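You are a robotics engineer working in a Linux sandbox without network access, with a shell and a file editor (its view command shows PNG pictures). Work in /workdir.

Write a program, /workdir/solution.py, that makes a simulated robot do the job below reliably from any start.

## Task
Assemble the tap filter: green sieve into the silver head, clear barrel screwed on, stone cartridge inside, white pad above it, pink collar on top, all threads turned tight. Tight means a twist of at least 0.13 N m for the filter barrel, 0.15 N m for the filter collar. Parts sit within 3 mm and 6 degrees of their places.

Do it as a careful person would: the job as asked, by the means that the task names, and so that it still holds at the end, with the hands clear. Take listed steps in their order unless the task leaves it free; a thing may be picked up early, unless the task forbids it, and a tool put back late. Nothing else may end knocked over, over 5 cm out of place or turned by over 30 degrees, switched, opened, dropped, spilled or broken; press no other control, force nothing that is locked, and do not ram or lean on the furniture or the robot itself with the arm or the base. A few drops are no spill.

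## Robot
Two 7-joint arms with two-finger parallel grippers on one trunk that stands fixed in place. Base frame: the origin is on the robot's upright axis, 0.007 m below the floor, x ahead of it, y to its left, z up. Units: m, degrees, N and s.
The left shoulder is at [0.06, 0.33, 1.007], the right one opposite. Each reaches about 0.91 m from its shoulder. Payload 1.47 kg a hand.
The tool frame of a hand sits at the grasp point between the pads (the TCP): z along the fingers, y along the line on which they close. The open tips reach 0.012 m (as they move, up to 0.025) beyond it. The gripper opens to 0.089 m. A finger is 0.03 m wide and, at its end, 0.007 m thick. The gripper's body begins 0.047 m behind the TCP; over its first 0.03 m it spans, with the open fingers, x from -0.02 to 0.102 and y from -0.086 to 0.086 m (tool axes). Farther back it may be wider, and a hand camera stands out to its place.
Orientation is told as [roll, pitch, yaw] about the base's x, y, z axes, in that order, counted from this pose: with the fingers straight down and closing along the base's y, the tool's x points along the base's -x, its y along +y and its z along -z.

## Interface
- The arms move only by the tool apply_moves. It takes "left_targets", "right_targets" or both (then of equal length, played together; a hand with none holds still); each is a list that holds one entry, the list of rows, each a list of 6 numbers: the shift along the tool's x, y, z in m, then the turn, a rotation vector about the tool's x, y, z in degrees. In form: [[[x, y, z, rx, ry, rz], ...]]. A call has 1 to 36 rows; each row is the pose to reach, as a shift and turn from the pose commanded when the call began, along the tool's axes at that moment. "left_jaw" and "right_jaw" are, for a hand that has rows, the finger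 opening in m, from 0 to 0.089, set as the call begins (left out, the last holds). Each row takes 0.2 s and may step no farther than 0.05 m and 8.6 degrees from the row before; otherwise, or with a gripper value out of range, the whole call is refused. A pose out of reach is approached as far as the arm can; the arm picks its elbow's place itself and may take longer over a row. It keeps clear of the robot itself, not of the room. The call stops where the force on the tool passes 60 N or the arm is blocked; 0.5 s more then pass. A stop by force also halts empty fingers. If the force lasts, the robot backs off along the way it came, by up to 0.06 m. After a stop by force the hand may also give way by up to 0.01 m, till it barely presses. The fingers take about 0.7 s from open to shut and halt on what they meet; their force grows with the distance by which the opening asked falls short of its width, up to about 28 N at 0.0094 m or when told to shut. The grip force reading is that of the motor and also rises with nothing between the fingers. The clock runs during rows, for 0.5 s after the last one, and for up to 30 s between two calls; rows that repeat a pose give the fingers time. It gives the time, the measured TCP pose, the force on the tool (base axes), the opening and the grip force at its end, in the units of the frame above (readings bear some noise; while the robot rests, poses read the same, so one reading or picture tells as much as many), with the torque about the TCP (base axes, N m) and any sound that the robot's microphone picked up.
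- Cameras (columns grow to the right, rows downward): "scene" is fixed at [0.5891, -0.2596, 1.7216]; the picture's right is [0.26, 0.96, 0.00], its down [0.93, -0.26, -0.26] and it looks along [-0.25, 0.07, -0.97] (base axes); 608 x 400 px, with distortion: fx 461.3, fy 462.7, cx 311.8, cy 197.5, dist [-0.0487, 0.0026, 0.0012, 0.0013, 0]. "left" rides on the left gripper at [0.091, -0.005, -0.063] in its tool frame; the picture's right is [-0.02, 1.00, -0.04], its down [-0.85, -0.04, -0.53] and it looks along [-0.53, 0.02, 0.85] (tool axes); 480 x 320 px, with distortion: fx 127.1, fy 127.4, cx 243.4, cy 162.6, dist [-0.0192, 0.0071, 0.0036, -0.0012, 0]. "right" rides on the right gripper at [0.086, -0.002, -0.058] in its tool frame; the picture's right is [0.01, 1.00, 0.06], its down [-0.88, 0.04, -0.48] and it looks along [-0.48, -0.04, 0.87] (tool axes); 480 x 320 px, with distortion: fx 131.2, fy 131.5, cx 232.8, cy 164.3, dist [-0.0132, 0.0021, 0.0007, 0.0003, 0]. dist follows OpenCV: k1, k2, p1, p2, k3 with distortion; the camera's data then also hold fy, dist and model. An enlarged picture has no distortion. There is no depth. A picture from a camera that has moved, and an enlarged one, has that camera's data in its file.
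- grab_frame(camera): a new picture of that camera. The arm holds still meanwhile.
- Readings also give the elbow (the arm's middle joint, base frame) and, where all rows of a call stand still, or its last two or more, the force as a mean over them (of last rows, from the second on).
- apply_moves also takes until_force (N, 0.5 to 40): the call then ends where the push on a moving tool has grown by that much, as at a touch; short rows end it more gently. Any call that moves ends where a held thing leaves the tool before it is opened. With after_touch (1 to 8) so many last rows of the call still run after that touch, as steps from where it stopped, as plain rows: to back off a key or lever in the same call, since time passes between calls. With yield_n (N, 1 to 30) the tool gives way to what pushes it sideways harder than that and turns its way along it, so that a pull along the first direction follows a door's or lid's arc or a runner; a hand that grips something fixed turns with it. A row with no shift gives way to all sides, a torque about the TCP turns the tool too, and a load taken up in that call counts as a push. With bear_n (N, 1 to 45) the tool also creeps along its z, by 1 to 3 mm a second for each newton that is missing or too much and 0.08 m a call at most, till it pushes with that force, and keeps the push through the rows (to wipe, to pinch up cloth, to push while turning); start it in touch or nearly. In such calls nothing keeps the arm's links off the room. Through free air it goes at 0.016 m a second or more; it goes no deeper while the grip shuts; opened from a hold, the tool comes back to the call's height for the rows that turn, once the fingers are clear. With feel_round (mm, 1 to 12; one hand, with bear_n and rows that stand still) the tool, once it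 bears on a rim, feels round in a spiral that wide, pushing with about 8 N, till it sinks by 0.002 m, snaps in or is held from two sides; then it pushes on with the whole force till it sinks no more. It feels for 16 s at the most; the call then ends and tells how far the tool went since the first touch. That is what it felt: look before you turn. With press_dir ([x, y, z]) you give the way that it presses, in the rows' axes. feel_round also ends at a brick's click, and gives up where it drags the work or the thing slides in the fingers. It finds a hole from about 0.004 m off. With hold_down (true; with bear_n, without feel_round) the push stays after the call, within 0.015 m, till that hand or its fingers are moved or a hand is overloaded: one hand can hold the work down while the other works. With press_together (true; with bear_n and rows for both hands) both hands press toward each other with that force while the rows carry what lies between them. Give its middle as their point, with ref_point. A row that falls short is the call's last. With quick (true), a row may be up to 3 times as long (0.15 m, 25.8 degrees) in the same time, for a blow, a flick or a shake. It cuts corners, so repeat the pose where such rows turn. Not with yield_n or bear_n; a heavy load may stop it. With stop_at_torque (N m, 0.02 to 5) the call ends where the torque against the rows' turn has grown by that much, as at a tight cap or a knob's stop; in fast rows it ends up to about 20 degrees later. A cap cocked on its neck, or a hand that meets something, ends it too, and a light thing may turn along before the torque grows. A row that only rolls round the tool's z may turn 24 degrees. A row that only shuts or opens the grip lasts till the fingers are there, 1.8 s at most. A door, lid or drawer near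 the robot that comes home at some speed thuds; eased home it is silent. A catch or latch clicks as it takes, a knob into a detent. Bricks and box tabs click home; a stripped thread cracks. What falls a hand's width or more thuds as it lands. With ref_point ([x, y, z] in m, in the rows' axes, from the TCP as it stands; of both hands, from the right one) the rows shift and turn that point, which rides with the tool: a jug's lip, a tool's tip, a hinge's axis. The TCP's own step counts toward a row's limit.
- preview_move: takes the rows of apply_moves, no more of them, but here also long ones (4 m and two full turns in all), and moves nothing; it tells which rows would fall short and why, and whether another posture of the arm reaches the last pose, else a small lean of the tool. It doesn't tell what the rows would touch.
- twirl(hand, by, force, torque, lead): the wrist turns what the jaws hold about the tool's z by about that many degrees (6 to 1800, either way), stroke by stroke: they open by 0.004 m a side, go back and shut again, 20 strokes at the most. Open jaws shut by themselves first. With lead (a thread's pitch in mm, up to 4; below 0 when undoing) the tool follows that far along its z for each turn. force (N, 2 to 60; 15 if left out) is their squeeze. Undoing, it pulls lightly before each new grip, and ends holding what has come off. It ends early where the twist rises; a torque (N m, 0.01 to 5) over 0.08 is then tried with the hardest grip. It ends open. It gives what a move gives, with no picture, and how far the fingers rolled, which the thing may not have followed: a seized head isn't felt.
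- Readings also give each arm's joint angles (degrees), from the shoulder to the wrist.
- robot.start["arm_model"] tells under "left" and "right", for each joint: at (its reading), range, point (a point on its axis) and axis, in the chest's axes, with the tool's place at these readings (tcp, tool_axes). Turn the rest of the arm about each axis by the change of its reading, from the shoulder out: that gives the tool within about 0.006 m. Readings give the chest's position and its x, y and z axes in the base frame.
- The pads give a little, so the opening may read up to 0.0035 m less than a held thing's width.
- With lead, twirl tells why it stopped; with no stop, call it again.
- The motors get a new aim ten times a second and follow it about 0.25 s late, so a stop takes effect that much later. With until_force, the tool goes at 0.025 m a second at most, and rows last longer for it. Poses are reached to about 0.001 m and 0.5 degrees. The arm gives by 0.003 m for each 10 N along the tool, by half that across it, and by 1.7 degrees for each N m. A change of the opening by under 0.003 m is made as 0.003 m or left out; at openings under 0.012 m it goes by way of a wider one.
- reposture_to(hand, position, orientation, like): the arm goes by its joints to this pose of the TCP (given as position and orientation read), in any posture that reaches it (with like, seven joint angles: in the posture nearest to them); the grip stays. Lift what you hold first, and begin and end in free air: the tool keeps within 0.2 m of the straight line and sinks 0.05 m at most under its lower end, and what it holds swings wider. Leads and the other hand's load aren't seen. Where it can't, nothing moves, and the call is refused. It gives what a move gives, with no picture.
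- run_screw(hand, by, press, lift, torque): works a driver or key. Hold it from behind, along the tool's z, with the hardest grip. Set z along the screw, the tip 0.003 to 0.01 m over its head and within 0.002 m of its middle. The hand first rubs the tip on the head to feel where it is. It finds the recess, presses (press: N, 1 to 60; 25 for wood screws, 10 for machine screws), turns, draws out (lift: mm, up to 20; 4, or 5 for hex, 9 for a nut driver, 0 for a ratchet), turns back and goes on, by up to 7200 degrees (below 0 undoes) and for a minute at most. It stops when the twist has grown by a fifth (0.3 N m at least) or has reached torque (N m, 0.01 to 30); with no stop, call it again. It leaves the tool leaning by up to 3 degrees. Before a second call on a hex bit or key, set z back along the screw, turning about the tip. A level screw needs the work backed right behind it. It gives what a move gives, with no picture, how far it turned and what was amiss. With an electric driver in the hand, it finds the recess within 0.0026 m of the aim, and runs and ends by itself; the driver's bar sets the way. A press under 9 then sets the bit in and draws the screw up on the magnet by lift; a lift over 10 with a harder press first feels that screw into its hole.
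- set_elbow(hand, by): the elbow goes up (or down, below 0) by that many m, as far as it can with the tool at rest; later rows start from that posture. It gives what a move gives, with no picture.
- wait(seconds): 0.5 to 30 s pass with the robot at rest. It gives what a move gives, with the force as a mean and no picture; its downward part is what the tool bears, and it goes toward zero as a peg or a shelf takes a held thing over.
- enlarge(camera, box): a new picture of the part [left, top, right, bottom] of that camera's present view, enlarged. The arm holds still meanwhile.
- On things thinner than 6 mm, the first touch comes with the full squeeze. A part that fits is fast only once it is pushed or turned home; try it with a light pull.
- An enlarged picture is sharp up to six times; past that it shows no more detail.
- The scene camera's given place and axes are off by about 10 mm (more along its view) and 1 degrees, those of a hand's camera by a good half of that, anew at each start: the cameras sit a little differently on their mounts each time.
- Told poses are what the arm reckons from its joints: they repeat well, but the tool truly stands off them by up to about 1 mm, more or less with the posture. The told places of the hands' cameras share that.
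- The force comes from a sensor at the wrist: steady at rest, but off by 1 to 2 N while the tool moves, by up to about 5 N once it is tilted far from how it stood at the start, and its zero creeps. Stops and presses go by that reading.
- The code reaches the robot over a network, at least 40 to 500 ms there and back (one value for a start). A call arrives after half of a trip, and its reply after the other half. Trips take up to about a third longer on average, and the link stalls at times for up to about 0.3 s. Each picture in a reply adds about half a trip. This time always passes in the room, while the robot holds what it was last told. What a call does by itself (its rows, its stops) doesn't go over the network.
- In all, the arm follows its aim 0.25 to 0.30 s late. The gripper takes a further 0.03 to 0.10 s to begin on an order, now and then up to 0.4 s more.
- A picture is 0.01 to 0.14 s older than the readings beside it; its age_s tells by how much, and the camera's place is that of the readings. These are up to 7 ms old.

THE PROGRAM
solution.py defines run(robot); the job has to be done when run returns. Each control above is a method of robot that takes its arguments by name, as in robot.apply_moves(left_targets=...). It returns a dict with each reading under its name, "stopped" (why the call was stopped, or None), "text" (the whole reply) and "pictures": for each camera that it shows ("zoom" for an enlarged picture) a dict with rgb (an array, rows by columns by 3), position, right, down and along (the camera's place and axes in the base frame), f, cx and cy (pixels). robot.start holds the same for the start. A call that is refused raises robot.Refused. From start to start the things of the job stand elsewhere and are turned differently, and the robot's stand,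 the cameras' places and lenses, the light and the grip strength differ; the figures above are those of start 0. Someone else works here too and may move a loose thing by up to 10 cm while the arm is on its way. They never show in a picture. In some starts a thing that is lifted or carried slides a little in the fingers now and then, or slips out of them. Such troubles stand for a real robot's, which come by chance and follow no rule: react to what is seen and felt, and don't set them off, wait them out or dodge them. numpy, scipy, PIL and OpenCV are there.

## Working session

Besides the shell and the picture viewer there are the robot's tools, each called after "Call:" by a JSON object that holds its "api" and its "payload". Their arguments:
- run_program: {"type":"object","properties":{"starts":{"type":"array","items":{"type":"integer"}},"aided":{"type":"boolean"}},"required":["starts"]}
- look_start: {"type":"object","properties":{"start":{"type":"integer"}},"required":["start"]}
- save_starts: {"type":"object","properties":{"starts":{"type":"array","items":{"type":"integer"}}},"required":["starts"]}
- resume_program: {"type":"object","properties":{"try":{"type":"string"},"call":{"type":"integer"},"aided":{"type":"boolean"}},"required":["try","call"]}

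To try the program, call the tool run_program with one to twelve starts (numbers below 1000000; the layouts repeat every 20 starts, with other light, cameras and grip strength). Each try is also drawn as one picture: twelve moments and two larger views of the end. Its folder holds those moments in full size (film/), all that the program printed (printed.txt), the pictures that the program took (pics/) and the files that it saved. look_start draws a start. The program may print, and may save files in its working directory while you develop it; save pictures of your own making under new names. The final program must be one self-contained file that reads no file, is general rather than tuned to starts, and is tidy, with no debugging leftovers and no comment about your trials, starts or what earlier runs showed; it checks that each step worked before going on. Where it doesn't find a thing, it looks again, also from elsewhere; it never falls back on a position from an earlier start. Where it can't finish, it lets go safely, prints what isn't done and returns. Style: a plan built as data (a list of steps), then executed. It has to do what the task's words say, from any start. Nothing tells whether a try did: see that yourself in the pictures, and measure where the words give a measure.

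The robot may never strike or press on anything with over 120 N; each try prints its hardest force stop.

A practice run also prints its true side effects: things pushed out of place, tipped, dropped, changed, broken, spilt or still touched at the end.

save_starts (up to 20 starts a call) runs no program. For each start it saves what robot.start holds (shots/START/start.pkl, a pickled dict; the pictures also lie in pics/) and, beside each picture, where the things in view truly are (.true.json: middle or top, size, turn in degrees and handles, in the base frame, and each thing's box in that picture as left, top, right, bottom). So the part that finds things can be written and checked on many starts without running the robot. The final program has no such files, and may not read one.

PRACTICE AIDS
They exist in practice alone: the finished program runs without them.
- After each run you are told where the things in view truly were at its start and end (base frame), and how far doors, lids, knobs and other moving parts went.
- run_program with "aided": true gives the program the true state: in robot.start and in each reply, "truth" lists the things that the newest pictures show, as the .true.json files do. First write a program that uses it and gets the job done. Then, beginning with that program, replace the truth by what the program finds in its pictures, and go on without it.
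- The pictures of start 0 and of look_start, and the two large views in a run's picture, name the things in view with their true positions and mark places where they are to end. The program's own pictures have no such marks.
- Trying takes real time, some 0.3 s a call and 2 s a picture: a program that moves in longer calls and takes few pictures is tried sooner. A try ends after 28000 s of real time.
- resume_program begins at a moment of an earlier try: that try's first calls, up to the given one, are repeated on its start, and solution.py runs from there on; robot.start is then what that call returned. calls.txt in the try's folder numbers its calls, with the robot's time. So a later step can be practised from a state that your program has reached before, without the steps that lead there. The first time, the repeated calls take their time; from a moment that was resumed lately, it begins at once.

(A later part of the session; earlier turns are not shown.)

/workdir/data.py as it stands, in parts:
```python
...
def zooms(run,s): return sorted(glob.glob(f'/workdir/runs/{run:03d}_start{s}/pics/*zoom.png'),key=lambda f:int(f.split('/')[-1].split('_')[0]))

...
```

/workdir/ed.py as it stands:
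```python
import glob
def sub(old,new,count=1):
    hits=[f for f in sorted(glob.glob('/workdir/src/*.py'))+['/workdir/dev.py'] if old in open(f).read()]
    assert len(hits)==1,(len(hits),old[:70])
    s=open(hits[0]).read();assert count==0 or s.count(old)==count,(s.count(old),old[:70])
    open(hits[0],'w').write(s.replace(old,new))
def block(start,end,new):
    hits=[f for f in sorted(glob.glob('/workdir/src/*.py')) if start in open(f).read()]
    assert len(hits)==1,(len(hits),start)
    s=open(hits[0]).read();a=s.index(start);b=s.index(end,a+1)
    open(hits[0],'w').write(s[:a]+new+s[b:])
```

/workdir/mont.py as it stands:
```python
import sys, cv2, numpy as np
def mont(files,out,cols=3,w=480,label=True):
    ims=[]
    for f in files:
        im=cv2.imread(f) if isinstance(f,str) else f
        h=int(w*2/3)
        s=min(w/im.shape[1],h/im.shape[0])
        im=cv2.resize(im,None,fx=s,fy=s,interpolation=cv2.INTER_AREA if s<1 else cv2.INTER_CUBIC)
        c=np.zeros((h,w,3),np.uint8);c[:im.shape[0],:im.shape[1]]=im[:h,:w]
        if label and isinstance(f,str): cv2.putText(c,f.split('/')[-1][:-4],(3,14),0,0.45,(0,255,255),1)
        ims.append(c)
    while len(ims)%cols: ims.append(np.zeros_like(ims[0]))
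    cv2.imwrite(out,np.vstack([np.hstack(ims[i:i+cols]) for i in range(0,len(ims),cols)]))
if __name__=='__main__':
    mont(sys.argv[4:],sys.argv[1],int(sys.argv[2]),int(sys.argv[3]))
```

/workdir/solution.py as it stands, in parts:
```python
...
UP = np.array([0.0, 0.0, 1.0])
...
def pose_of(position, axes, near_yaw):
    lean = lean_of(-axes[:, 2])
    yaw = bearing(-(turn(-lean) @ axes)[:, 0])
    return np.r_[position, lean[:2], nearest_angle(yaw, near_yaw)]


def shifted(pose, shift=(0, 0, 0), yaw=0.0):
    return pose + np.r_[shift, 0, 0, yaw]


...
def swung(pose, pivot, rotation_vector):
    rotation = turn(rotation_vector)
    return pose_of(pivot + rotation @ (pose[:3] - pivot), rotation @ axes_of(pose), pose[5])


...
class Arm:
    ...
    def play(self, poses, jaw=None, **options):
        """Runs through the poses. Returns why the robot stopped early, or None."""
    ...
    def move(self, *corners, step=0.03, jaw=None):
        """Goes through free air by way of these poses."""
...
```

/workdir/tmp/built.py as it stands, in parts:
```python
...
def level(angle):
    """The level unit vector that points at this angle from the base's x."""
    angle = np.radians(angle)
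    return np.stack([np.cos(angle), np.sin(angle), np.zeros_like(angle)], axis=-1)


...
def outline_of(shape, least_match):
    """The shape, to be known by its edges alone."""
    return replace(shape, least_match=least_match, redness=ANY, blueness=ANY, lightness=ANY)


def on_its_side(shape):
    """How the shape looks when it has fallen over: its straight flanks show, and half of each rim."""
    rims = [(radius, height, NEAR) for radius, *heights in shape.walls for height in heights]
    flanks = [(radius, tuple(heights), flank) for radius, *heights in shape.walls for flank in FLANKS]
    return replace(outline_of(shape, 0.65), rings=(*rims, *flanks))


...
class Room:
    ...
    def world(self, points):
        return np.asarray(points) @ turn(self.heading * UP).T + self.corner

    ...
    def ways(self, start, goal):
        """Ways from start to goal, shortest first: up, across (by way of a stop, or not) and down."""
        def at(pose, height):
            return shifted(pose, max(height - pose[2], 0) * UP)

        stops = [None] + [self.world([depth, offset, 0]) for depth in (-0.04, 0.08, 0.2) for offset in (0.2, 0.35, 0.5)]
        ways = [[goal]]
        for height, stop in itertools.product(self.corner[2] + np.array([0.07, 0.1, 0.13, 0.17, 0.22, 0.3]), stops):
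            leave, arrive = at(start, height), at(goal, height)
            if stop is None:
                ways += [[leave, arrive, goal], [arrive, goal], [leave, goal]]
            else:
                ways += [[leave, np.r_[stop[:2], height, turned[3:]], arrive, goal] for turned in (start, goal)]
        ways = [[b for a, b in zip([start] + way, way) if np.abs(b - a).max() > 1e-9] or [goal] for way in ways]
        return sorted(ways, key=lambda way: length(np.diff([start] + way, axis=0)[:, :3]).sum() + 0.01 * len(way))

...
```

```bash
cd /workdir && python3 - <<'EOF'
from ed import *
sub('outline_of(shape, 0.65)','outline_of(shape, min(0.65, shape.least_match))')
sub('''        stops = [None] + [self.world([depth, offset, 0]) for depth in (-0.04, 0.08, 0.2) for offset in (0.2, 0.35, 0.5)]
''','''        stops = [None, start[:3] + 0.06 * level(self.heading + 90)]
        stops += [self.world([depth, offset, 0]) for depth in (-0.04, 0.08, 0.2) for offset in (0.2, 0.35, 0.5)]
''')
EOF
python3 y4.py runs/047_start114/state83.pkl | tail -1; grep -E "^##|TRUE|hover|caught|touch|first stroke|proud" runs/040_start89/log.txt | sed -n 7,30p | cut -c1-150; echo; grep -h "TRUE.*sie" runs/0{26,33,39,40,46,47}_*/log.txt | grep -o "sie\[[^]]*\] t[0-9]*" | awk '{print $NF}' | sort | uniq -c;  grep -h "TRUE.*pad" runs/0{26,33,39,40,46,47}_*/log.txt | grep -o "pad\[[^]]*\] t[0-9]*" | awk '{print $NF}' | sort | uniq -c; cat k1.py; python3 k1.py 44
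```

```text
Counter({'arm8@5': 113, 'hand': 26})
## call 91 t=118 cpu=17 put the sieve into the head
   proud sieve -0.086
   TRUE hea[0. 0. 0.] t0 sie[ 0.  0. -0.] t0
## call 116 t=155 cpu=18 screw the barrel on
   hover [ 0.01 -0.04]
   caught [-1.59  0.94]
   touch barrel [0.81 0.15 0.95]
## end call 179 t=238 cpu=26

    182 t0
      1 t164
      1 t174
      8 t180
      1 t21
      1 t23
      2 t24
      1 t26
      1 t87
      1 t90
     57 t0
      1 t86
from data import *
import re,pickle,os,sys
S=lib('50');np.set_printoptions(precision=1,suppress=True,linewidth=200,sign=' ',floatmode='fixed')
V=lambda s:[np.array(x.split(),float) for x in re.findall(r'\[([^\]]*)\]',s)]
for d in sorted(glob.glob('runs/0[3-9]*_start*')):
    if int(d[5:8])<int(sys.argv[1]) or not os.path.exists(d+'/log.txt'): continue
    log=open(d+'/log.txt').read()
    for m in re.finditer(r'load barrel (.*)\n *lined up(.*)\n *hover(.*)\n *caught(.*)\n *touch(.*)\n *turned(.*)',log):
        (lean,told,d3,up),(miss,res,rl),(hov,),(c,),(t,),tn=map(V,m.groups())
        print(d[5:8],d.split('start')[1],'dlean',lean-told,'3d',d3,'up',up,'res',res[:2],rl,'hov',hov,'jump',c-hov,'%.1f'%S.length(c-hov),'touch',t,'F',tn[0])
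044 102 dlean [ 0.1  0.0] 3d [-0.1 -0.8 -0.3] up [-0.4 -0.8] res [ 0.3 -0.0] [ 0.1 -0.2] hov [-0.6  0.5] jump [-0.0  0.6] 0.6 touch [ 0.9  0.2 -2.3] F [-0.8  0.3  5.0]
044 103 dlean [ 0.0  0.1] 3d [-0.4 -0.6  0.3] up [-0.2 -0.5] res [-0.1  0.1] [ 0.0 -0.0] hov [-0.2  0.1] jump [ 0.2  0.2] 0.2 touch [-0.4 -0.2 -1.7] F [ 1.0  0.1  3.1]
044 104 dlean [-0.2  0.4] 3d [-0.4 -1.0  0.3] up [-0.4 -0.7] res [-0.0  0.1] [-0.2  0.3] hov [-0.2  0.1] jump [ 0.0 -0.1] 0.1 touch [ 0.2  0.1 -2.4] F [-0.2 -0.6  4.4]
044 106 dlean [ 0.1  0.0] 3d [ 0.1 -0.6  0.6] up [ 0.5 -0.7] res [ 0.1 -0.2] [-0.1  0.0] hov [-1.0  0.4] jump [ 0.4  0.2] 0.4 touch [ 0.4  0.2 -3.4] F [ 0.5 -0.9  4.8]
044 107 dlean [ 0.2  0.1] 3d [ 0.2 -0.5 -0.4] up [-0.2 -0.5] res [ 0.2  0.0] [ 0.0 -0.3] hov [ 0.0 -0.3] jump [ 0.1  0.7] 0.7 touch [ 0.8  0.7 -1.4] F [ 0.3 -0.9  4.8]
044 108 dlean [ 0.1  0.0] 3d [ 0.5 -0.5 -0.2] up [ 0.3 -0.6] res [ 0.1 -0.5] [ 0.1 -0.1] hov [ 0.1 -0.2] jump [-0.1 -0.1] 0.1 touch [-0.3 -0.1 -2.5] F [-0.5 -0.2  5.3]
044 113 dlean [-0.1  0.2] 3d [ 0.2 -0.3 -0.2] up [-0.1 -0.2] res [-0.0  0.3] [ 0.1 -0.1] hov [-0.0  0.5] jump [-0.7 -0.2] 0.7 touch [ 0.4  0.1 -2.3] F [-0.7  0.0  4.3]
044 116 dlean [ 0.0  0.1] 3d [-0.0  0.3 -0.2] up [-0.2  0.3] res [ 0.1  0.1] [ 0.1  0.2] hov [-0.5  0.8] jump [ 0.2 -0.2] 0.3 touch [ 0.3  0.0 -3.2] F [ 0.8 -1.4  2.9]
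044 118 dlean [-0.3  0.1] 3d [ 0.2 -0.1  0.0] up [ 0.3  0.0] res [ 0.6 -0.2] [-0.1 -0.1] hov [-0.5  0.3] jump [-0.5 -0.2] 0.5 touch [ 0.5 -0.3 -1.0] F [ 0.3 -0.7  4.0]
044 119 dlean [ 0.0  0.2] 3d [-0.5 -0.5 -0.2] up [-0.9 -0.4] res [ 0.2  0.3] [-0.2 -0.1] hov [-0.1  0.0] jump [-0.3  0.9] 1.0 touch [ 0.8  0.2 -1.2] F [-0.5  0.4  4.5]
044 120 dlean [ 0.3  0.2] 3d [ 0.9  0.6  0.5] up [ 1.0  0.5] res [ 0.3  0.0] [-0.1 -0.2] hov [-0.3  0.2] jump [ 0.0  0.0] 0.1 touch [ 0.4 -0.1 -2.4] F [ 0.2 -1.2  3.7]
046 103 dlean [-0.2  0.1] 3d [ 0.4 -0.7  0.6] up [ 0.7 -0.6] res [ 1.0 -0.0] [ 0.1 -0.0] hov [-0.2  0.2] jump [-0.7  0.1] 0.7 touch [ 0.7  0.4 -2.7] F [ 1.5  0.5  4.1]
046 106 dlean [ 0.2  0.1] 3d [ 0.7  0.0  0.4] up [ 1.0 -0.1] res [ 0.4  0.1] [-0.3 -0.1] hov [-0.4  0.3] jump [ 0.1  0.2] 0.2 touch [ 0.2  0.4 -3.3] F [ 0.2 -0.7  4.3]
047 104 dlean [ 0.6 -0.2] 3d [-0.3  0.7 -0.7] up [-0.9  0.2] res [ 0.2  0.7] [-0.0  0.1] hov [ 0.2 -0.1] jump [-0.3  0.9] 1.0 touch [-0.0  0.7 -2.5] F [-0.8  0.0  4.9]
047 106 dlean [ 0.2  0.0] 3d [ 0.1 -0.2  0.3] up [ 0.3 -0.3] res [ 0.3  0.1] [-0.0  0.0] hov [-0.8 -0.1] jump [ 0.0  0.8] 0.8 touch [ 0.2  0.3 -3.2] F [ 0.3  0.1  4.5]
047 110 dlean [-0.3  0.1] 3d [-0.3 -0.3  0.4] up [ 0.0 -0.1] res [ 0.8 -0.9] [ 0.2 -0.1] hov [-0.2  0.1] jump [ 0.0  0.1] 0.1 touch [ 0.3  0.1 -1.6] F [ 0.6  0.3  3.1]
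047 111 dlean [-0.1 -0.0] 3d [ 0.4 -0.5  0.3] up [ 0.6 -0.4] res [ 0.2 -0.2] [-0.1 -0.1] hov [-0.6  0.2] jump [-0.1  0.5] 0.5 touch [ 0.6 -0.2 -1.6] F [-0.1 -0.2  5.0]
047 112 dlean [-0.1  0.3] 3d [ 0.4 -0.9  0.1] up [ 0.3 -0.7] res [-0.1 -0.2] [-0.1  0.2] hov [ 0.1 -0.0] jump [-0.0 -0.2] 0.2 touch [-0.2 -0.2 -3.0] F [ 0.7 -0.3  3.4]
```

```bash
cd /workdir && grep -E "TRUE.*sie\[[^]]*\] t(2[0-9]|1[67][0-9])" runs/0{26,33,39,40,46,47}_*/log.txt | cut -c1-170; for f in $(grep -lE "TRUE.*sie\[[^]]*\] t2[0-9]" runs/0{26,33,39,40}_*/log.txt); do echo $f; grep -E "TRUE|hover|caught|touch|first stroke|proud|SETBACK" $f | head -12 | cut -c1-140; done; python3 k1.py 33 | awk '{for(i=1;i<=NF;i++) if($i=="touch") print $1,$2,$(i-1),$(i+1),$(i+2),$(i+3),$(i+4)}' | sort -k3 -n -r | head -8;  python3 k1.py 33 | wc -l
```

```text
runs/026_start69/log.txt:   TRUE hea[0. 0. 0.] t0 sie[ 0. -2.  6.] t23 bar[ 0.  0. -0.] t0
runs/026_start69/log.txt:   TRUE hea[0. 0. 0.] t0 sie[ 1. -2.  6.] t21 bar[ 0.  0. -0.] t0 car[ 1.  0. 14.] t5
runs/047_start106/log.txt:   TRUE hea[0. 0. 0.] t90 sie[ -9. -38.   2.] t164 bar[ -8. -30. -16.] t90
runs/047_start110/log.txt:   TRUE hea[0. 0. 0.] t91 sie[ -9. -35.  10.] t174 bar[ -7. -29. -16.] t91
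runs/047_start111/log.txt:   TRUE hea[0. 0. 0.] t0 sie[ 0. -1.  7.] t26 bar[0. 0. 1.] t0
runs/047_start111/log.txt:   TRUE hea[0. 0. 0.] t0 sie[ 0. -1.  7.] t24 bar[ 0.  0. -0.] t0
runs/047_start111/log.txt:   TRUE hea[0. 0. 0.] t0 sie[ 0. -1.  7.] t24 bar[ 0.  0. -0.] t0
runs/026_start69/log.txt
   SETBACK call 26 zoom 10 the collar is not to be seen where it should be < carry_out <genexpr> attempt calibrate sight
   SETBACK call 61 zoom 32 the collar is not to be seen where it should be < carry_out <genexpr> attempt calibrate sight
   proud sieve -0.714
   TRUE hea[0. 0. 0.] t0 sie[ 0. -1. -0.] t0
   touch barrel [-0.58 -0.28 -3.03]
   TRUE hea[0. 0. 0.] t0 sie[ 0. -2.  6.] t23 bar[ 0.  0. -0.] t0
   proud cartridge 16.566
   SETBACK call 224 zoom 77 the cartridge sits +17 mm off its height < carry_out <genexpr> attempt drop_in check_insert
   proud cartridge 16.366
   SETBACK call 240 zoom 84 the cartridge sits +16 mm off its height < carry_out <genexpr> attempt drop_in check_insert
   proud cartridge 16.566
   SETBACK call 256 zoom 91 the cartridge sits +17 mm off its height < carry_out <genexpr> attempt drop_in check_insert
040 97 1.9 [ 0.6 0.2 -3.0]
040 89 1.9 [ 0.8 0.1 0.9]
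041 109 1.6 [ 0.8 0.6 -2.1]
041 90 1.3 [ 0.7 0.5 -1.6]
040 84 1.3 [ 0.5 0.4 -2.3]
047 104 1.0 [-0.0 0.7 -2.5] F
044 119 1.0 [ 0.8 0.2 -1.2]
041 95 1.0 [ 0.8 0.1 -1.2]
52
```

```bash
cd /workdir && cat > y5.py <<'EOF'
import re,sys,os
from data import *
fs=[]
for a in sys.argv[1:]:
    r,s=map(int,a.split(':'));d=f'runs/{r:03d}_start{s}';L=open(d+'/log.txt').read()
    n=re.search(r'## call (\d+).*turn the barrel',L);end=int(n[1]) if n else 141
    calls=[l.split() for l in open(d+'/calls.txt') if l[0].isdigit()]
    z=sum(c[3]=='enlarge' and int(c[0])<=end for c in calls)
    for k in (2,1):
        f=f'tmp/c{s}_{z-k+1}.png';cv2.imwrite(f,cv2.imread(zooms(r,s)[z-k]));fs.append(f)
os.system('python3 mont.py tmp/m.png 4 400 '+' '.join(fs))
EOF
python3 y5.py 40:89 40:97 41:109 41:90; tail -12 runs/040_start89/log.txt | cut -c1-160
```

```text
   overhead [-0.07  0.26 -0.  ]
   pre [ 0.02  0.02 -0.  ] 1.003
   load barrel lean [-1.71 -0.85] told [0.07 0.21] 3d [ 0.42  0.29 -0.92] upright [0.96 0.53] 0.982
   lined up [-0.52 -0.63 -0.02 -1.71 -0.85] [0.41 0.25 0.75] [ 0.13 -0.41]
   hover [ 0.01 -0.04]
   caught [-1.59  0.94]
   touch barrel [0.81 0.15 0.95]
   turned [-1.2  0.   4.7] [0.09 0.01 0.01] [-0.8  -0.32  1.82]
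   SETBACK call 139 zoom 51 the barrel rides on the rim < carry_out <genexpr> attempt screw_on _si2
   SETBACK call 144 zoom 51 the right hand fell short of its pose < set_down reach try_reach move _si2
   SETBACK call 175 zoom 65 the barrel is not to be seen where it should be < lift pick glance sight _si2
## end call 179 t=238 cpu=26
```

View /workdir/tmp/m.png

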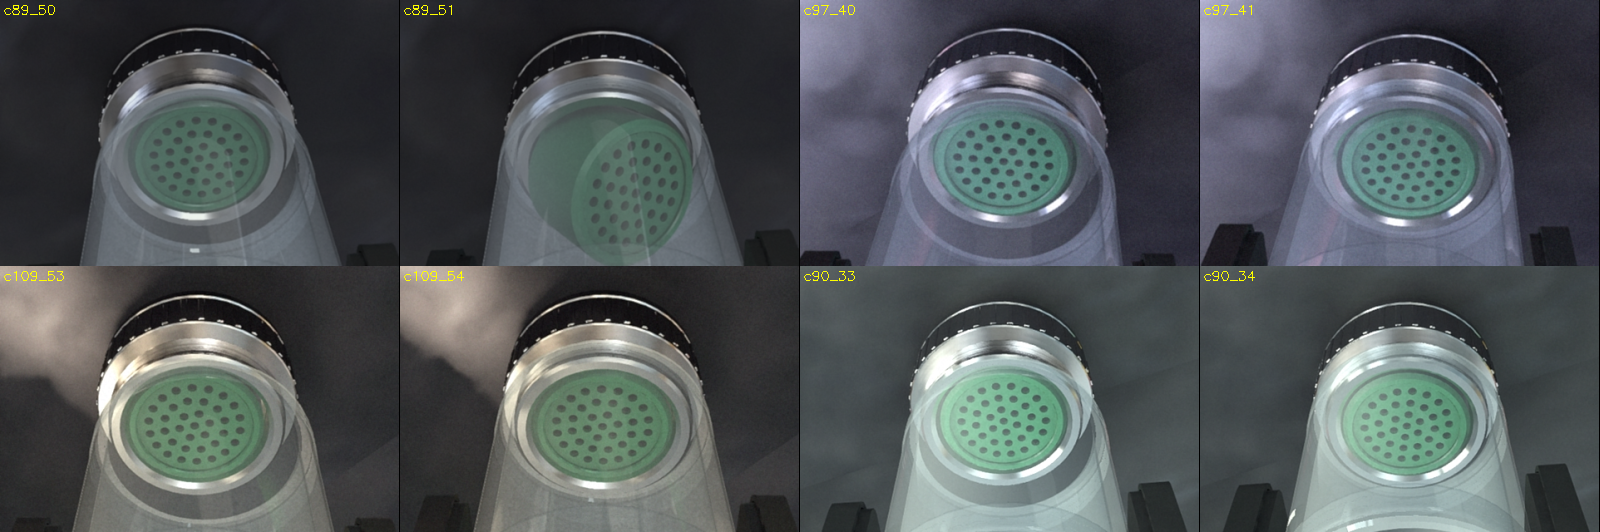

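```bash
cd /workdir && cat > exp/cock.py <<'EOF'

def note(*a): pass
def run(robot):
    R=dict(robot.start);T={}
    def truth(tag):
        r=robot.grab_frame(camera='right')
        for t in r['truth']: T[t['name'].split()[-1]]=t
        print(tag,'head',T['head']['tilt'],'sieve',((np.array(T['sieve']['centre'])-T['head']['centre'])*1e3).round(),T['sieve']['tilt'])
        return T['sieve']['tilt']<5
    class A(Arm):
        def __init__(s): s.robot,s.side,s.readings,s.load=robot,'right',R,None;s.aim=pose_of(s.position,s.axes,200)
    a=A();truth('start');home=a.aim;up=shifted(home,0.03*UP)
    a.move(up);truth('lifted')
    for amp in (0.004,0.008,0.015,0.024):
        a.play([shifted(up,amp*s*level(d)) for d in (0,90) for s in (1,-1)*4]+[up]*2)
        if truth('shake %g'%amp): return
    a.play([shifted(up,0.03*level(d)) for d in range(0,1800,90)]+[up]*2)
    if truth('swirl'): return
    for d in (0,90,180,270):
        a.move(swung(up,up[:3],30*level(d)),up)
        if truth('tilt %d'%d): return
EOF
cat src/[1234]*.py exp/cock.py > solution.py
```

```text
(no output)
```

Call:
{"api": "resume_program", "payload": {"try": "040_start89", "call": 139, "aided": true}}

```text
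start 89: the program ran to its end; ended at 222 s after 21 calls; force stops 0; side effects: tf barrel is still touched; picture: runs/048_start89/film.png
truly, at the start (base frame, m): filter head middle [0.464, -0.389, 0.771], turned 101.0 degrees; filter sieve middle [0.549, -0.152, 0.769], turned 3.0 degrees; stone cartridge middle [0.493, 0.01, 0.775], turned -131.0 degrees; filter pad middle [0.731, -0.436, 0.764], turned 70.0 degrees; filter barrel middle [0.624, -0.057, 0.786], turned -178.0 degrees; filter collar middle [0.466, -0.071, 0.772], turned -52.0 degrees; kitchen scale tare button middle [0.648, 0.124, 0.778], slid to -0.0 (shut 0.0, open 0.002); dial middle [0.69, 0.002, 0.806], turned to 0.0 degrees (shut 0.0, open 355.0); kitchen timer middle [0.69, 0.002, 0.776], turned -75.0 degrees; kitchen scale middle [0.686, 0.218, 0.768], turned -55.0 degrees; top drawer middle [0.563, 0.233, 0.628], slid to 0.0 (shut 0.0, open 0.38); measuring jug middle [0.8, -0.171, 0.831], turned -106.0 degrees
truly, at the end (base frame, m): filter head middle [0.497, -0.27, 0.802], turned 91.0 degrees; filter sieve middle [0.497, -0.269, 0.82], turned -4.0 degrees; stone cartridge middle [0.493, 0.01, 0.775], turned -131.0 degrees; filter pad middle [0.731, -0.436, 0.764], turned 70.0 degrees; filter barrel middle [0.497, -0.27, 0.839], turned 60.0 degrees; filter collar middle [0.562, -0.068, 0.772], turned -53.0 degrees; measuring jug middle [0.8, -0.171, 0.831], turned -106.0 degrees; dial middle [0.69, 0.002, 0.806], turned to 0.0 degrees (shut 0.0, open 355.0); kitchen timer middle [0.69, 0.002, 0.776], turned -75.0 degrees; food cupboard door middle [0.407, -0.245, 0.475], turned to 0.0 degrees (shut 0.0, open 88.0); kitchen scale tare button middle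 [0.648, 0.124, 0.778], slid to -0.0 (shut 0.0, open 0.002)
truly, parts that move: kitchen scale tare button slides from 0 (shut) to 2 (open) mm: -0 at the start, -0 to -0 on the way, -0 at the end; dial turns from 0 (shut) to 355 (open) degrees: 0 at the start, 0 to 0 on the way, 0 at the end; top drawer slides from 0 (shut) to 380 (open) mm: 0 at the start, 0 to 0 on the way, 0 at the end; food cupboard door turns from 0 (shut) to 88 (open) degrees: 0 at the start, 0 to 0 on the way, 0 at the end; rice cooker heat dial turns from 210 (shut) to 0 (open) degrees: 210 at the start, 210 to 210 on the way, 210 at the end; middle drawer slides from 0 (shut) to 380 (open) mm: 0 at the start, 0 to 0 on the way, 0 at the end
start head 1 sieve [ 1.  1. 17.] 38
lifted head 1 sieve [ 1.  1. 17.] 38
shake 0.004 head 1 sieve [ 1.  1. 18.] 38
shake 0.008 head 0 sieve [ 1.  1. 17.] 38
shake 0.015 head 0 sieve [ 1.  1. 18.] 38
shake 0.024 head 0 sieve [ 1.  2. 18.] 38
swirl head 0 sieve [ 1.  1. 18.] 38
tilt 0 head 1 sieve [ 1.  1. 18.] 38
tilt 90 head 0 sieve [ 0.  1. 18.] 38
tilt 180 head 0 sieve [ 0.  2. 17.] 37
tilt 270 head 1 sieve [ 0.  1. 18.] 38
```

```bash
cd /workdir && ls && cat build.sh && wc -l src/*.py && cat src/10_base.py src/15_parts.py
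```

```text
build.sh
c1.py
common.py
data.py
dev.py
ed.py
exp
g1.py
g2.py
j1.py
j2.py
j3.py
k1.py
k2.py
k3.py
l1.py
m1.py
m10.py
m11.py
m12.py
m2.py
m3.py
m4.py
m5.py
m6.py
m7.py
m8.py
m9.py
mock.py
mont.py
p1.py
p2.py
p3.py
pics
rooms.json
runs
s1.py
sb.sh
shots
solution.py
src
start0
tmp
tomo.py
v1.py
v10.py
v11.py
v12.py
v13.py
v14.py
v15.py
v2.py
v3.py
v4.py
v5.py
v6.py
v7.py
v8.py
v9.py
w1.py
w2.py
y1.py
y2.py
y3.py
y4.py
y5.py
z.py
#!/bin/bash
# build.sh dev | final
cd /workdir
if [ "$1" = dev ]; then cat src/*.py dev.py > solution.py; else cat src/*.py | grep -v '^ *note(' > solution.py; fi
python3 -c "import ast;ast.parse(open('solution.py').read())" && wc -l solution.py
  113 src/10_base.py
   81 src/15_parts.py
  211 src/20_vision.py
  292 src/30_arm.py
  141 src/40_room.py
  740 src/50_job.py
 1578 total
"""Assembles the tap filter with two arms.

The right hand finds the parts with its camera, stands the head on a free spot and
stacks the rest on it. The left hand holds the head while a thread is turned tight,
and fetches what the right one cannot reach. The job itself is the list PLAN at the
end of this file.

Lengths are in m and angles in degrees. A pose is [x, y, z, lean x, lean y, yaw]:
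the hand points down, is turned by yaw, and then leans by that rotation vector.
"""
import copy
import itertools
from dataclasses import dataclass, replace

import cv2
import numpy as np
from scipy.optimize import least_squares
from scipy.spatial.transform import Rotation


class Setback(Exception):
    """Something did not go as meant; the step may be tried again."""


# ---------------------------------------------------------------- geometry

MM = 0.001
UP = np.array([0.0, 0.0, 1.0])
FINGERS_DOWN = np.diag([-1.0, 1.0, -1.0])


def length(vector):
    return np.linalg.norm(vector, axis=-1)


def level(angle):
    """The level unit vector that points at this angle from the base's x."""
    angle = np.radians(angle)
    return np.stack([np.cos(angle), np.sin(angle), np.zeros_like(angle)], axis=-1)


def bearing(vector):
    return np.degrees(np.arctan2(vector[1], vector[0]))


def nearest_angle(angle, near):
    """The angle, changed by whole turns to lie near the other one."""
    return near + (angle - near + 180) % 360 - 180


def turn(rotation_vector):
    return Rotation.from_rotvec(rotation_vector, degrees=True).as_matrix()


def turn_vector(matrix):
    return Rotation.from_matrix(matrix).as_rotvec(degrees=True)


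def make_pose(position, yaw, tilt=0.0):
    """A pose whose fingers close along a level line; tilt raises the camera's side."""
    return np.r_[position, tilt * level(yaw + 90)[:2], yaw]


def axes_of(pose):
    """The tool's axes, as columns, for one pose or many."""
    pose = np.asarray(pose)
    return turn(pose[..., 3:] * [1, 1, 0]) @ turn(pose[..., 3:] * UP) @ FINGERS_DOWN


def lean_of(direction):
    """The level rotation vector that takes straight up to this direction."""
    axis = np.cross(UP, direction)
    return axis / max(length(axis), 1e-9) * np.degrees(np.arctan2(length(axis), direction[2]))


def pose_of(position, axes, near_yaw):
    lean = lean_of(-axes[:, 2])
    yaw = bearing(-(turn(-lean) @ axes)[:, 0])
    return np.r_[position, lean[:2], nearest_angle(yaw, near_yaw)]


def shifted(pose, shift=(0, 0, 0), yaw=0.0):
    return pose + np.r_[shift, 0, 0, yaw]


def backed(pose, distance):
    """The pose drawn back along the fingers."""
    return shifted(pose, -distance * axes_of(pose)[:, 2])


def swung(pose, pivot, rotation_vector):
    rotation = turn(rotation_vector)
    return pose_of(pivot + rotation @ (pose[:3] - pivot), rotation @ axes_of(pose), pose[5])


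def placing(local, point, yaw, tilt=0.0):
    """The pose that brings a place given in the tool's frame to this point."""
    pose = make_pose(point, yaw, tilt)
    return shifted(pose, -axes_of(pose) @ local)


def between(start, goal, step, turn_step=8.0):
    """Evenly spaced poses after start, up to goal."""
    change = goal - start
    angle = np.hypot(length(change[3:5]), change[5]) + 0.3 * min(length(change[3:5]), abs(change[5]))
    count = int(max(1, np.ceil(length(change[:3]) / step), np.ceil(angle / turn_step)))
    return start + np.outer(np.arange(1, count + 1) / count, change)


def along(corners, step, turn_step=8.0):
    return np.vstack([between(a, b, step, turn_step) for a, b in zip(corners, corners[1:])])


# ---------------------------------------------------------------- the things

WHOLE, NEAR, WIDE_NEAR, FAR = (-180, 180), (-75, 75), (-125, 125), (110, 250)
FLANKS = ((-85, -85), (85, 85))
ANY = (-9, 9)


@dataclass(frozen=True)
class Shape:
    """A round thing at its usual size. Lengths are in mm, heights count from its foot."""
    name: str
    width: float
    height: float
    rings: tuple                   # its edges: radius, height, and the arc that a camera sees
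    walls: tuple                   # its upright sides: radius, and the heights between which they run
    face: tuple                    # radius and height of the ring on which its colour is judged
    redness: tuple = (-0.17, 0.17)  # this and the next two: ranges, as logarithms of ratios
    blueness: tuple = (-0.3, 0.2)
    lightness: tuple = ANY
    least_match: float = 0.8
    grip: float = 4.0              # how high the fingertips take it
    seat: float = 0.0              # how high its foot sits in the finished filter
    threaded: bool = False


HEAD = Shape("head", 47.7, 25.0, threaded=True,
             rings=((20.2, 25.2, WHOLE), (24.0, 17.1, WIDE_NEAR), (22.7, 0.8, NEAR),
                    (16.6, 25.0, WHOLE), (16.5, 18.0, FAR)),
             walls=((23.9, 0, 17),), face=(12, 25), least_match=0.55)
SIEVE = Shape("sieve", 31.65, 20.3, grip=12, seat=4.2,
              rings=((16.1, 20.5, WHOLE), (15.9, 1.5, NEAR)),
              walls=((15.8, 0, 20.3),), face=(13, 20), redness=(-2, -0.17), blueness=(-2, 0))
BARREL = Shape("barrel", 47.0, 53.9, grip=34, seat=16.7, threaded=True,
               rings=((24.0, 54.5, WHOLE), (20.9, 54.3, WHOLE), (23.9, 1.6, NEAR), (20.9, 2.1, FAR)),
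               walls=((23.9, 0, 54.3),), face=(22, 54))
CARTRIDGE = Shape("cartridge", 39.7, 33.3, grip=21, seat=24.9,
                  rings=((20.0, 33.6, WHOLE), (15.4, 34.7, WHOLE), (19.8, 2.6, NEAR)),
                  walls=((19.9, 0, 33.6),), face=(10, 33), redness=(0.1, 0.7), blueness=(-0.9, -0.1))
PAD = Shape("pad", 39.5, 10.9, grip=1.5, seat=58.2,
            rings=((19.8, 10.8, WHOLE), (19.7, 2.3, NEAR)),
            walls=((19.8, 0, 10.9),), face=(13, 11), lightness=(0.2, 9), least_match=1.35)
COLLAR = Shape("collar", 54.2, 26.0, seat=61.5, threaded=True,
               rings=((27.6, 13.7, WHOLE), (8.1, 25.9, WHOLE), (13.0, 27.3, WHOLE), (27.8, 2.2, NEAR)),
               walls=((27.6, 0, 14),), face=(21, 14), redness=(0.08, 0.85), blueness=(-0.15, 0.5))
TIMER = Shape("timer", 64, 58, rings=((31.5, 48, WHOLE), (31.5, 37, NEAR)),
              walls=(), face=(20, 52), redness=(0.7, 9), blueness=ANY, least_match=0.6)
JUG = Shape("jug", 124, 148, rings=((48, 0, WHOLE), (60, 144, WIDE_NEAR)),
            walls=(), face=(40, 0), least_match=0.5)
JUG_HANDLE = MM * np.vstack([np.linspace((66, 132), (82, 132), 5), np.linspace((95, 110), (95, 35), 10)])  # radius, height
JUG_EARS = (("handle", 0.088), ("spout", -0.06))
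COOKER_BASE, COOKER_REACH = 102, 0.14

PARTS = (COLLAR, SIEVE, CARTRIDGE, PAD, BARREL, HEAD)  # the easiest to tell apart come first


def stacked(parts):
    """How these parts, from the head upward, look when they are put together."""
    top, casing = parts[-1], [part for part in parts if part.threaded][-1]
    if top is HEAD:
        return HEAD
    edges = [(casing, 0), (casing, 1), (HEAD, 2)] + ([] if top is casing else [(top, 0)])
    rings = [(part.rings[i][0], part.rings[i][1] + part.seat, part.rings[i][2]) for part, i in edges]
    walls = [(radius, low + part.seat, high + part.seat)
             for part in parts if part.threaded for radius, low, high in part.walls]
    return replace(top, name=HEAD.name, width=casing.width, height=casing.seat + casing.height,
                   rings=tuple(rings), walls=tuple(walls), face=(top.face[0], top.face[1] + top.seat),
                   least_match=0.5, grip=casing.seat + casing.grip)


def outline_of(shape, least_match):
    """The shape, to be known by its edges alone."""
    return replace(shape, least_match=least_match, redness=ANY, blueness=ANY, lightness=ANY)


def on_its_side(shape):
    """How the shape looks when it has fallen over: its straight flanks show, and half of each rim."""
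    rims = [(radius, height, NEAR) for radius, *heights in shape.walls for height in heights]
    flanks = [(radius, tuple(heights), flank) for radius, *heights in shape.walls for flank in FLANKS]
    return replace(outline_of(shape, min(0.65, shape.least_match)), rings=(*rims, *flanks))
```

```bash
cd /workdir && cat src/20_vision.py
```

```text
# ---------------------------------------------------------------- seeing
# A fit places a shape: [x, y, z of its foot, scale, lean x, lean y].

OWN_STAND = 0.2  # nearer than this, a camera sees the robot itself


def fits_at(feet, scale, axis=UP):
    return np.c_[feet, np.tile([scale, *lean_of(axis)[:2]], (len(feet), 1))]


def ring_points(rings, fits, eye, count):
    """Points on the arcs seen from the eye, as an array of fits by rings by count by 3."""
    radius, height, angle = (np.linspace(*np.transpose([np.resize(ring[i], 2) for ring in rings]), count, axis=1)
                             for i in range(3))
    local = MM * (radius[..., None] * level(angle) + height[..., None] * UP)
    leans = turn(np.c_[fits[:, 4:], np.zeros(len(fits))])
    facing = np.outer(bearing(np.einsum("nij,ni->jn", leans, eye - fits[:, :3])), UP)
    frames = leans @ turn(facing) * fits[:, 3, None, None]
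    return fits[:, None, None, :3] + local @ frames.transpose(0, 2, 1)[:, None]


def box_around(foot, reach, height, axis=UP):
    upright = [reach * level(angle) + z * UP for angle in range(0, 360, 30) for z in (0, height)]
    return foot + upright @ turn(lean_of(axis)).T


class Picture:
    """A picture from a hand's camera, placed by what is known of that camera's error."""

    def __init__(self, arm, data):
        self.arm, self.data, self.rgb = arm, data, data["rgb"].astype(np.float32)
        self.told_axes = np.column_stack([data[k] for k in ("right", "down", "along")])
        self.fields = {}

    @property
    def eye(self):
        return self.data["position"] + self.told_axes @ self.arm.camera_error[:3]

    @property
    def axes(self):
        return self.told_axes @ turn(self.arm.camera_error[3:])

    def project(self, points):
        seen = (points - self.eye) @ self.axes
        x, y = (seen[..., i] / np.maximum(seen[..., 2], 1e-3) for i in (0, 1))
        if "dist" in self.data:
            k1, k2, p1, p2, _ = self.data["dist"]
            r2 = x * x + y * y
            gain = 1 + k1 * r2 + k2 * r2 * r2
            x, y = (x * gain + 2 * p1 * x * y + p2 * (r2 + 2 * x * x),
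                    y * gain + 2 * p2 * x * y + p1 * (r2 + 2 * y * y))
        f = self.data["f"]
        pixels = np.stack([self.data["cx"] + f * x, self.data["cy"] + self.data.get("fy", f) * y], axis=-1)
        return pixels.clip(-1e4, 1e4).astype(np.float32)

    def pixel_size(self, point):
        return (point - self.eye) @ self.axes[:, 2] / self.data["f"]

    def colours(self, points):
        """The colours at a grid of points; not a number where they are out of view."""
        return cv2.remap(self.rgb + 5, self.project(points), None, cv2.INTER_LINEAR, borderValue=[np.nan] * 3)

    def edges(self, spread):
        """The edges' strength against their surroundings, as vectors at twice their angle."""
        if spread not in self.fields:
            red, green, blue = cv2.split(cv2.GaussianBlur(self.rgb + 8, (0, 0), 0.8))
            image = np.dstack([np.sqrt((red + green + blue) / 3), 25 * (red - green) / (red + green + 30)])
            dx, dy = cv2.Sobel(image, -1, 1, 0) / 8, cv2.Sobel(image, -1, 0, 1) / 8
            field = np.dstack([(dx * dx - dy * dy).sum(axis=2), (2 * dx * dy).sum(axis=2)])
            strength = np.sqrt(length(field)) + 1e-6
            around = np.sqrt(cv2.GaussianBlur(strength ** 2, (0, 0), 6)) + 0.08
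            self.fields[spread] = cv2.GaussianBlur(field / (strength * around)[..., None], (0, 0), spread)
        return self.fields[spread]

    def match(self, rings, fits, spread, count):
        """For each fit, how well the rings lie on edges."""
        pixels = self.project(ring_points(rings, fits, self.eye, count + 2))
        tx, ty = np.moveaxis(pixels[:, :, 2:] - pixels[:, :, :-2], -1, 0).reshape(2, len(fits), -1)
        field = cv2.remap(self.edges(spread), pixels[:, :, 1:-1].reshape(len(fits), -1, 2), None, cv2.INTER_LINEAR)
        across = (field[..., 0] * (ty * ty - tx * tx) - field[..., 1] * 2 * tx * ty) / (tx * tx + ty * ty + 1e-9)
        weights = np.repeat([max(end - start, 120) for _, _, (start, end) in rings], count)
        return across @ weights / weights.sum()

    def refine(self, rings, fit, free, spreads):
        """Climbs to the best fit nearby, changing only the numbers listed in free. Returns it with its match."""
        pixel, radius = self.pixel_size(fit[:3]), rings[0][0] * MM
        units = np.diag([pixel, pixel, pixel, pixel / radius, *[np.degrees(pixel / radius)] * 2])[list(free)]
        moves = np.array(list(itertools.product((0, -1, 1), repeat=len(free)))) @ units
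        for spread in spreads:
            step = spread
            for _ in range(40):
                scores = self.match(rings, fit + step * moves, spread, 48)
                fit = fit + step * moves[scores.argmax()]
                if scores.argmax() == 0:
                    step /= 2
                    if step < spread / 10:
                        break
        return fit, scores.max()

    def looks(self, shape, fit):
        """The redness, blueness and lightness of the shape's face at this fit."""
        rings = ring_points([(*shape.face, WHOLE), (0.8 * shape.width, 0, WHOLE)], fit[None], self.eye, 32)[0]
        face, ground = (ring[~np.isnan(ring[:, 0])] for ring in np.log(self.colours(rings)))
        if len(face) < 16 or len(ground) == 0:
            return [np.nan] * 3
        red, green, blue = np.median(face, axis=0) - np.log(np.median(self.rgb[::4, ::4], axis=(0, 1)) + 5)
        return red - green, blue - green, np.median(face) - np.median(ground)

    def looks_like(self, shape, fit):
        ranges = shape.redness, shape.blueness, shape.lightness
        return all(low <= value <= high for value, (low, high) in zip(self.looks(shape, fit), ranges))

    def find(self, shape, height, scale, allowed, axis=UP):
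        """The best sighting of the shape with its foot at about this height and where allowed, or None."""
        radius, top = (size * MM * scale for size in shape.rings[0][:2])
        rows, columns = np.mgrid[0:self.rgb.shape[0]:3, 0:self.rgb.shape[1]:3]
        rays = np.dstack([columns - self.data["cx"], rows - self.data["cy"], 0 * rows + self.data["f"]]) @ self.axes.T
        rays = rays[rays[..., 2] < 0]
        feet = self.eye + rays * (height + top * axis[2] - self.eye[2]) / rays[:, 2:] - top * axis
        fits = fits_at(feet[allowed(feet)], scale, axis)
        if len(fits) == 0:
            return None
        spread = 2.0 if self.arm.calibrated or radius < 30 * self.pixel_size(np.median(fits[:, :3], axis=0)) else 4.0
        scores, sightings = self.match(shape.rings, fits, spread, 14), []
        for _ in range(4):
            start = fits[scores.argmax()]
            if scores.max() < 0.1:
                break
            scores[length(fits - start) < radius] = 0
            start, _ = self.refine(shape.rings, start, (0, 1) if self.arm.calibrated else (0, 1, 3), [spread])
            fit, score = self.refine(shape.rings, start, (0, 1, 3), (1.2, 0.6))
            if score > shape.least_match and abs(fit[3] / scale - 1) < 0.16 and self.looks_like(shape, fit):
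                sightings.append(Sighting(self, fit, score))
        return best_of(sightings)

    def find_lying(self, shape, height, scale, allowed):
        """The best sighting of the shape on its side on a counter of this height; None if it rather seems to stand."""
        outline, axis_height = on_its_side(shape), height + shape.width / 2 * MM * scale
        lying = best_of(self.find(outline, axis_height, scale, allowed, level(angle)) for angle in range(0, 360, 8))
        return lying if best_of([lying, self.find(shape, height, scale, allowed)]) is lying else None

    def counter_corner(self, height, headings):
        """Where the dark counter's front edge meets the side wall, and the heading into the counter, or None."""
        below = np.r_[self.eye[:2], height]
        depths, offsets = np.arange(-0.45, 0.75, 0.005), np.arange(-0.7, 0.75, 0.005)

        def darkening(image):
            """The strength and the index of the last row across which the image gets much darker."""
            rows = np.nansum(np.clip(image[:-2] - image[2:], -0.25, 0.25), axis=1)
            return rows.max(), np.flatnonzero(rows >= 0.6 * rows.max())[-1] + 1

        def lines(heading):
            points = below + depths[:, None, None] * level(heading) + offsets[:, None] * level(heading + 90)
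            image = np.log(self.colours(points).mean(axis=2) + 5)
            image[points[..., 0] < OWN_STAND] = np.nan
            front_strength, front = darkening(image[depths < 0.25])
            wall_strength, wall = darkening(image[front:front + 90, offsets < -0.05].T)
            return front_strength, wall_strength, points[front, wall], heading

        front, wall, corner, heading = max(map(lines, headings), key=lambda found: found[0] + found[1] / 2)
        return (corner, heading) if front > 12 and wall > 9 else None

    def light_bars(self, lines):
        """For each line of points, how much lighter a thin bar along it is than what lies on both sides of it."""
        aside = np.cross(lines - self.eye, np.gradient(lines, axis=1))
        aside *= 0.016 / length(aside)[..., None]
        left, middle, right = (np.log(self.colours(lines + side * aside).mean(axis=2)) for side in (-1, 0, 1))
        return np.nan_to_num(middle - np.maximum(left, right)).clip(-0.05, 0.3).mean(axis=1)

    def light_bodies(self, feet, radius):
        """For each foot, how clearly a light body of this radius stands out there against the counter."""
        rings = [(radius - 10, 20, NEAR), (radius + 10, 15, NEAR)]
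        points = ring_points(rings, fits_at(feet, 1.0), self.eye, 24)
        inside, outside = (np.log(self.colours(points[:, ring]).mean(axis=2)) for ring in (0, 1))
        return np.nan_to_num(inside - outside).clip(0, 0.6).mean(axis=1)


class Sighting:
    def __init__(self, picture, fit, score):
        self.picture, self.fit, self.score = picture, fit, score
        self.seen = (fit[:3] - picture.eye) @ picture.axes / fit[3]

    def foot(self, scale):
        """Where the thing is, judging its distance by its known size."""
        return self.picture.eye + self.picture.axes @ self.seen * scale


def best_of(sightings):
    return max(filter(None, sightings), key=lambda sighting: sighting.score, default=None)


def solve_camera(sightings, height):
    """The camera's error, the scale and the foot that explain sightings of one thing standing at this height."""
    doubts = np.array([6 * MM] * 3 + [0.6] * 3)
    pictures = [sighting.picture for sighting in sightings]
    seen = np.array([sighting.seen for sighting in sightings])
    eyes, axes = np.array([p.data["position"] for p in pictures]), np.array([p.told_axes for p in pictures])

    def misses(unknowns):
        error, scale, foot = unknowns[:6] * doubts, unknowns[6], np.r_[unknowns[7:], height]
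        feet = eyes + np.einsum("nij,nj->ni", axes, error[:3] + scale * seen @ turn(error[3:]).T)
        rays = (foot - eyes) / length(foot - eyes)[:, None] ** 2
        return np.r_[np.cross(feet - foot, rays).ravel() / 0.002, ((feet - foot) * rays).sum(axis=1) / 0.012, unknowns[:6]]

    solution = least_squares(misses, np.r_[np.zeros(6), 1.0, sightings[0].fit[:2]], loss="soft_l1")
    note("camera", solution.x[:6] * doubts * [1e3, 1e3, 1e3, 1, 1, 1], solution.x[6], np.abs(solution.fun[:-6]).max(), len(sightings)) if len(sightings) > 8 else 0
    if np.abs(solution.fun).max() > 6:
        raise Setback("the camera's views do not agree")
    return solution.x[:6] * doubts, solution.x[6], np.r_[solution.x[7:], height]
```

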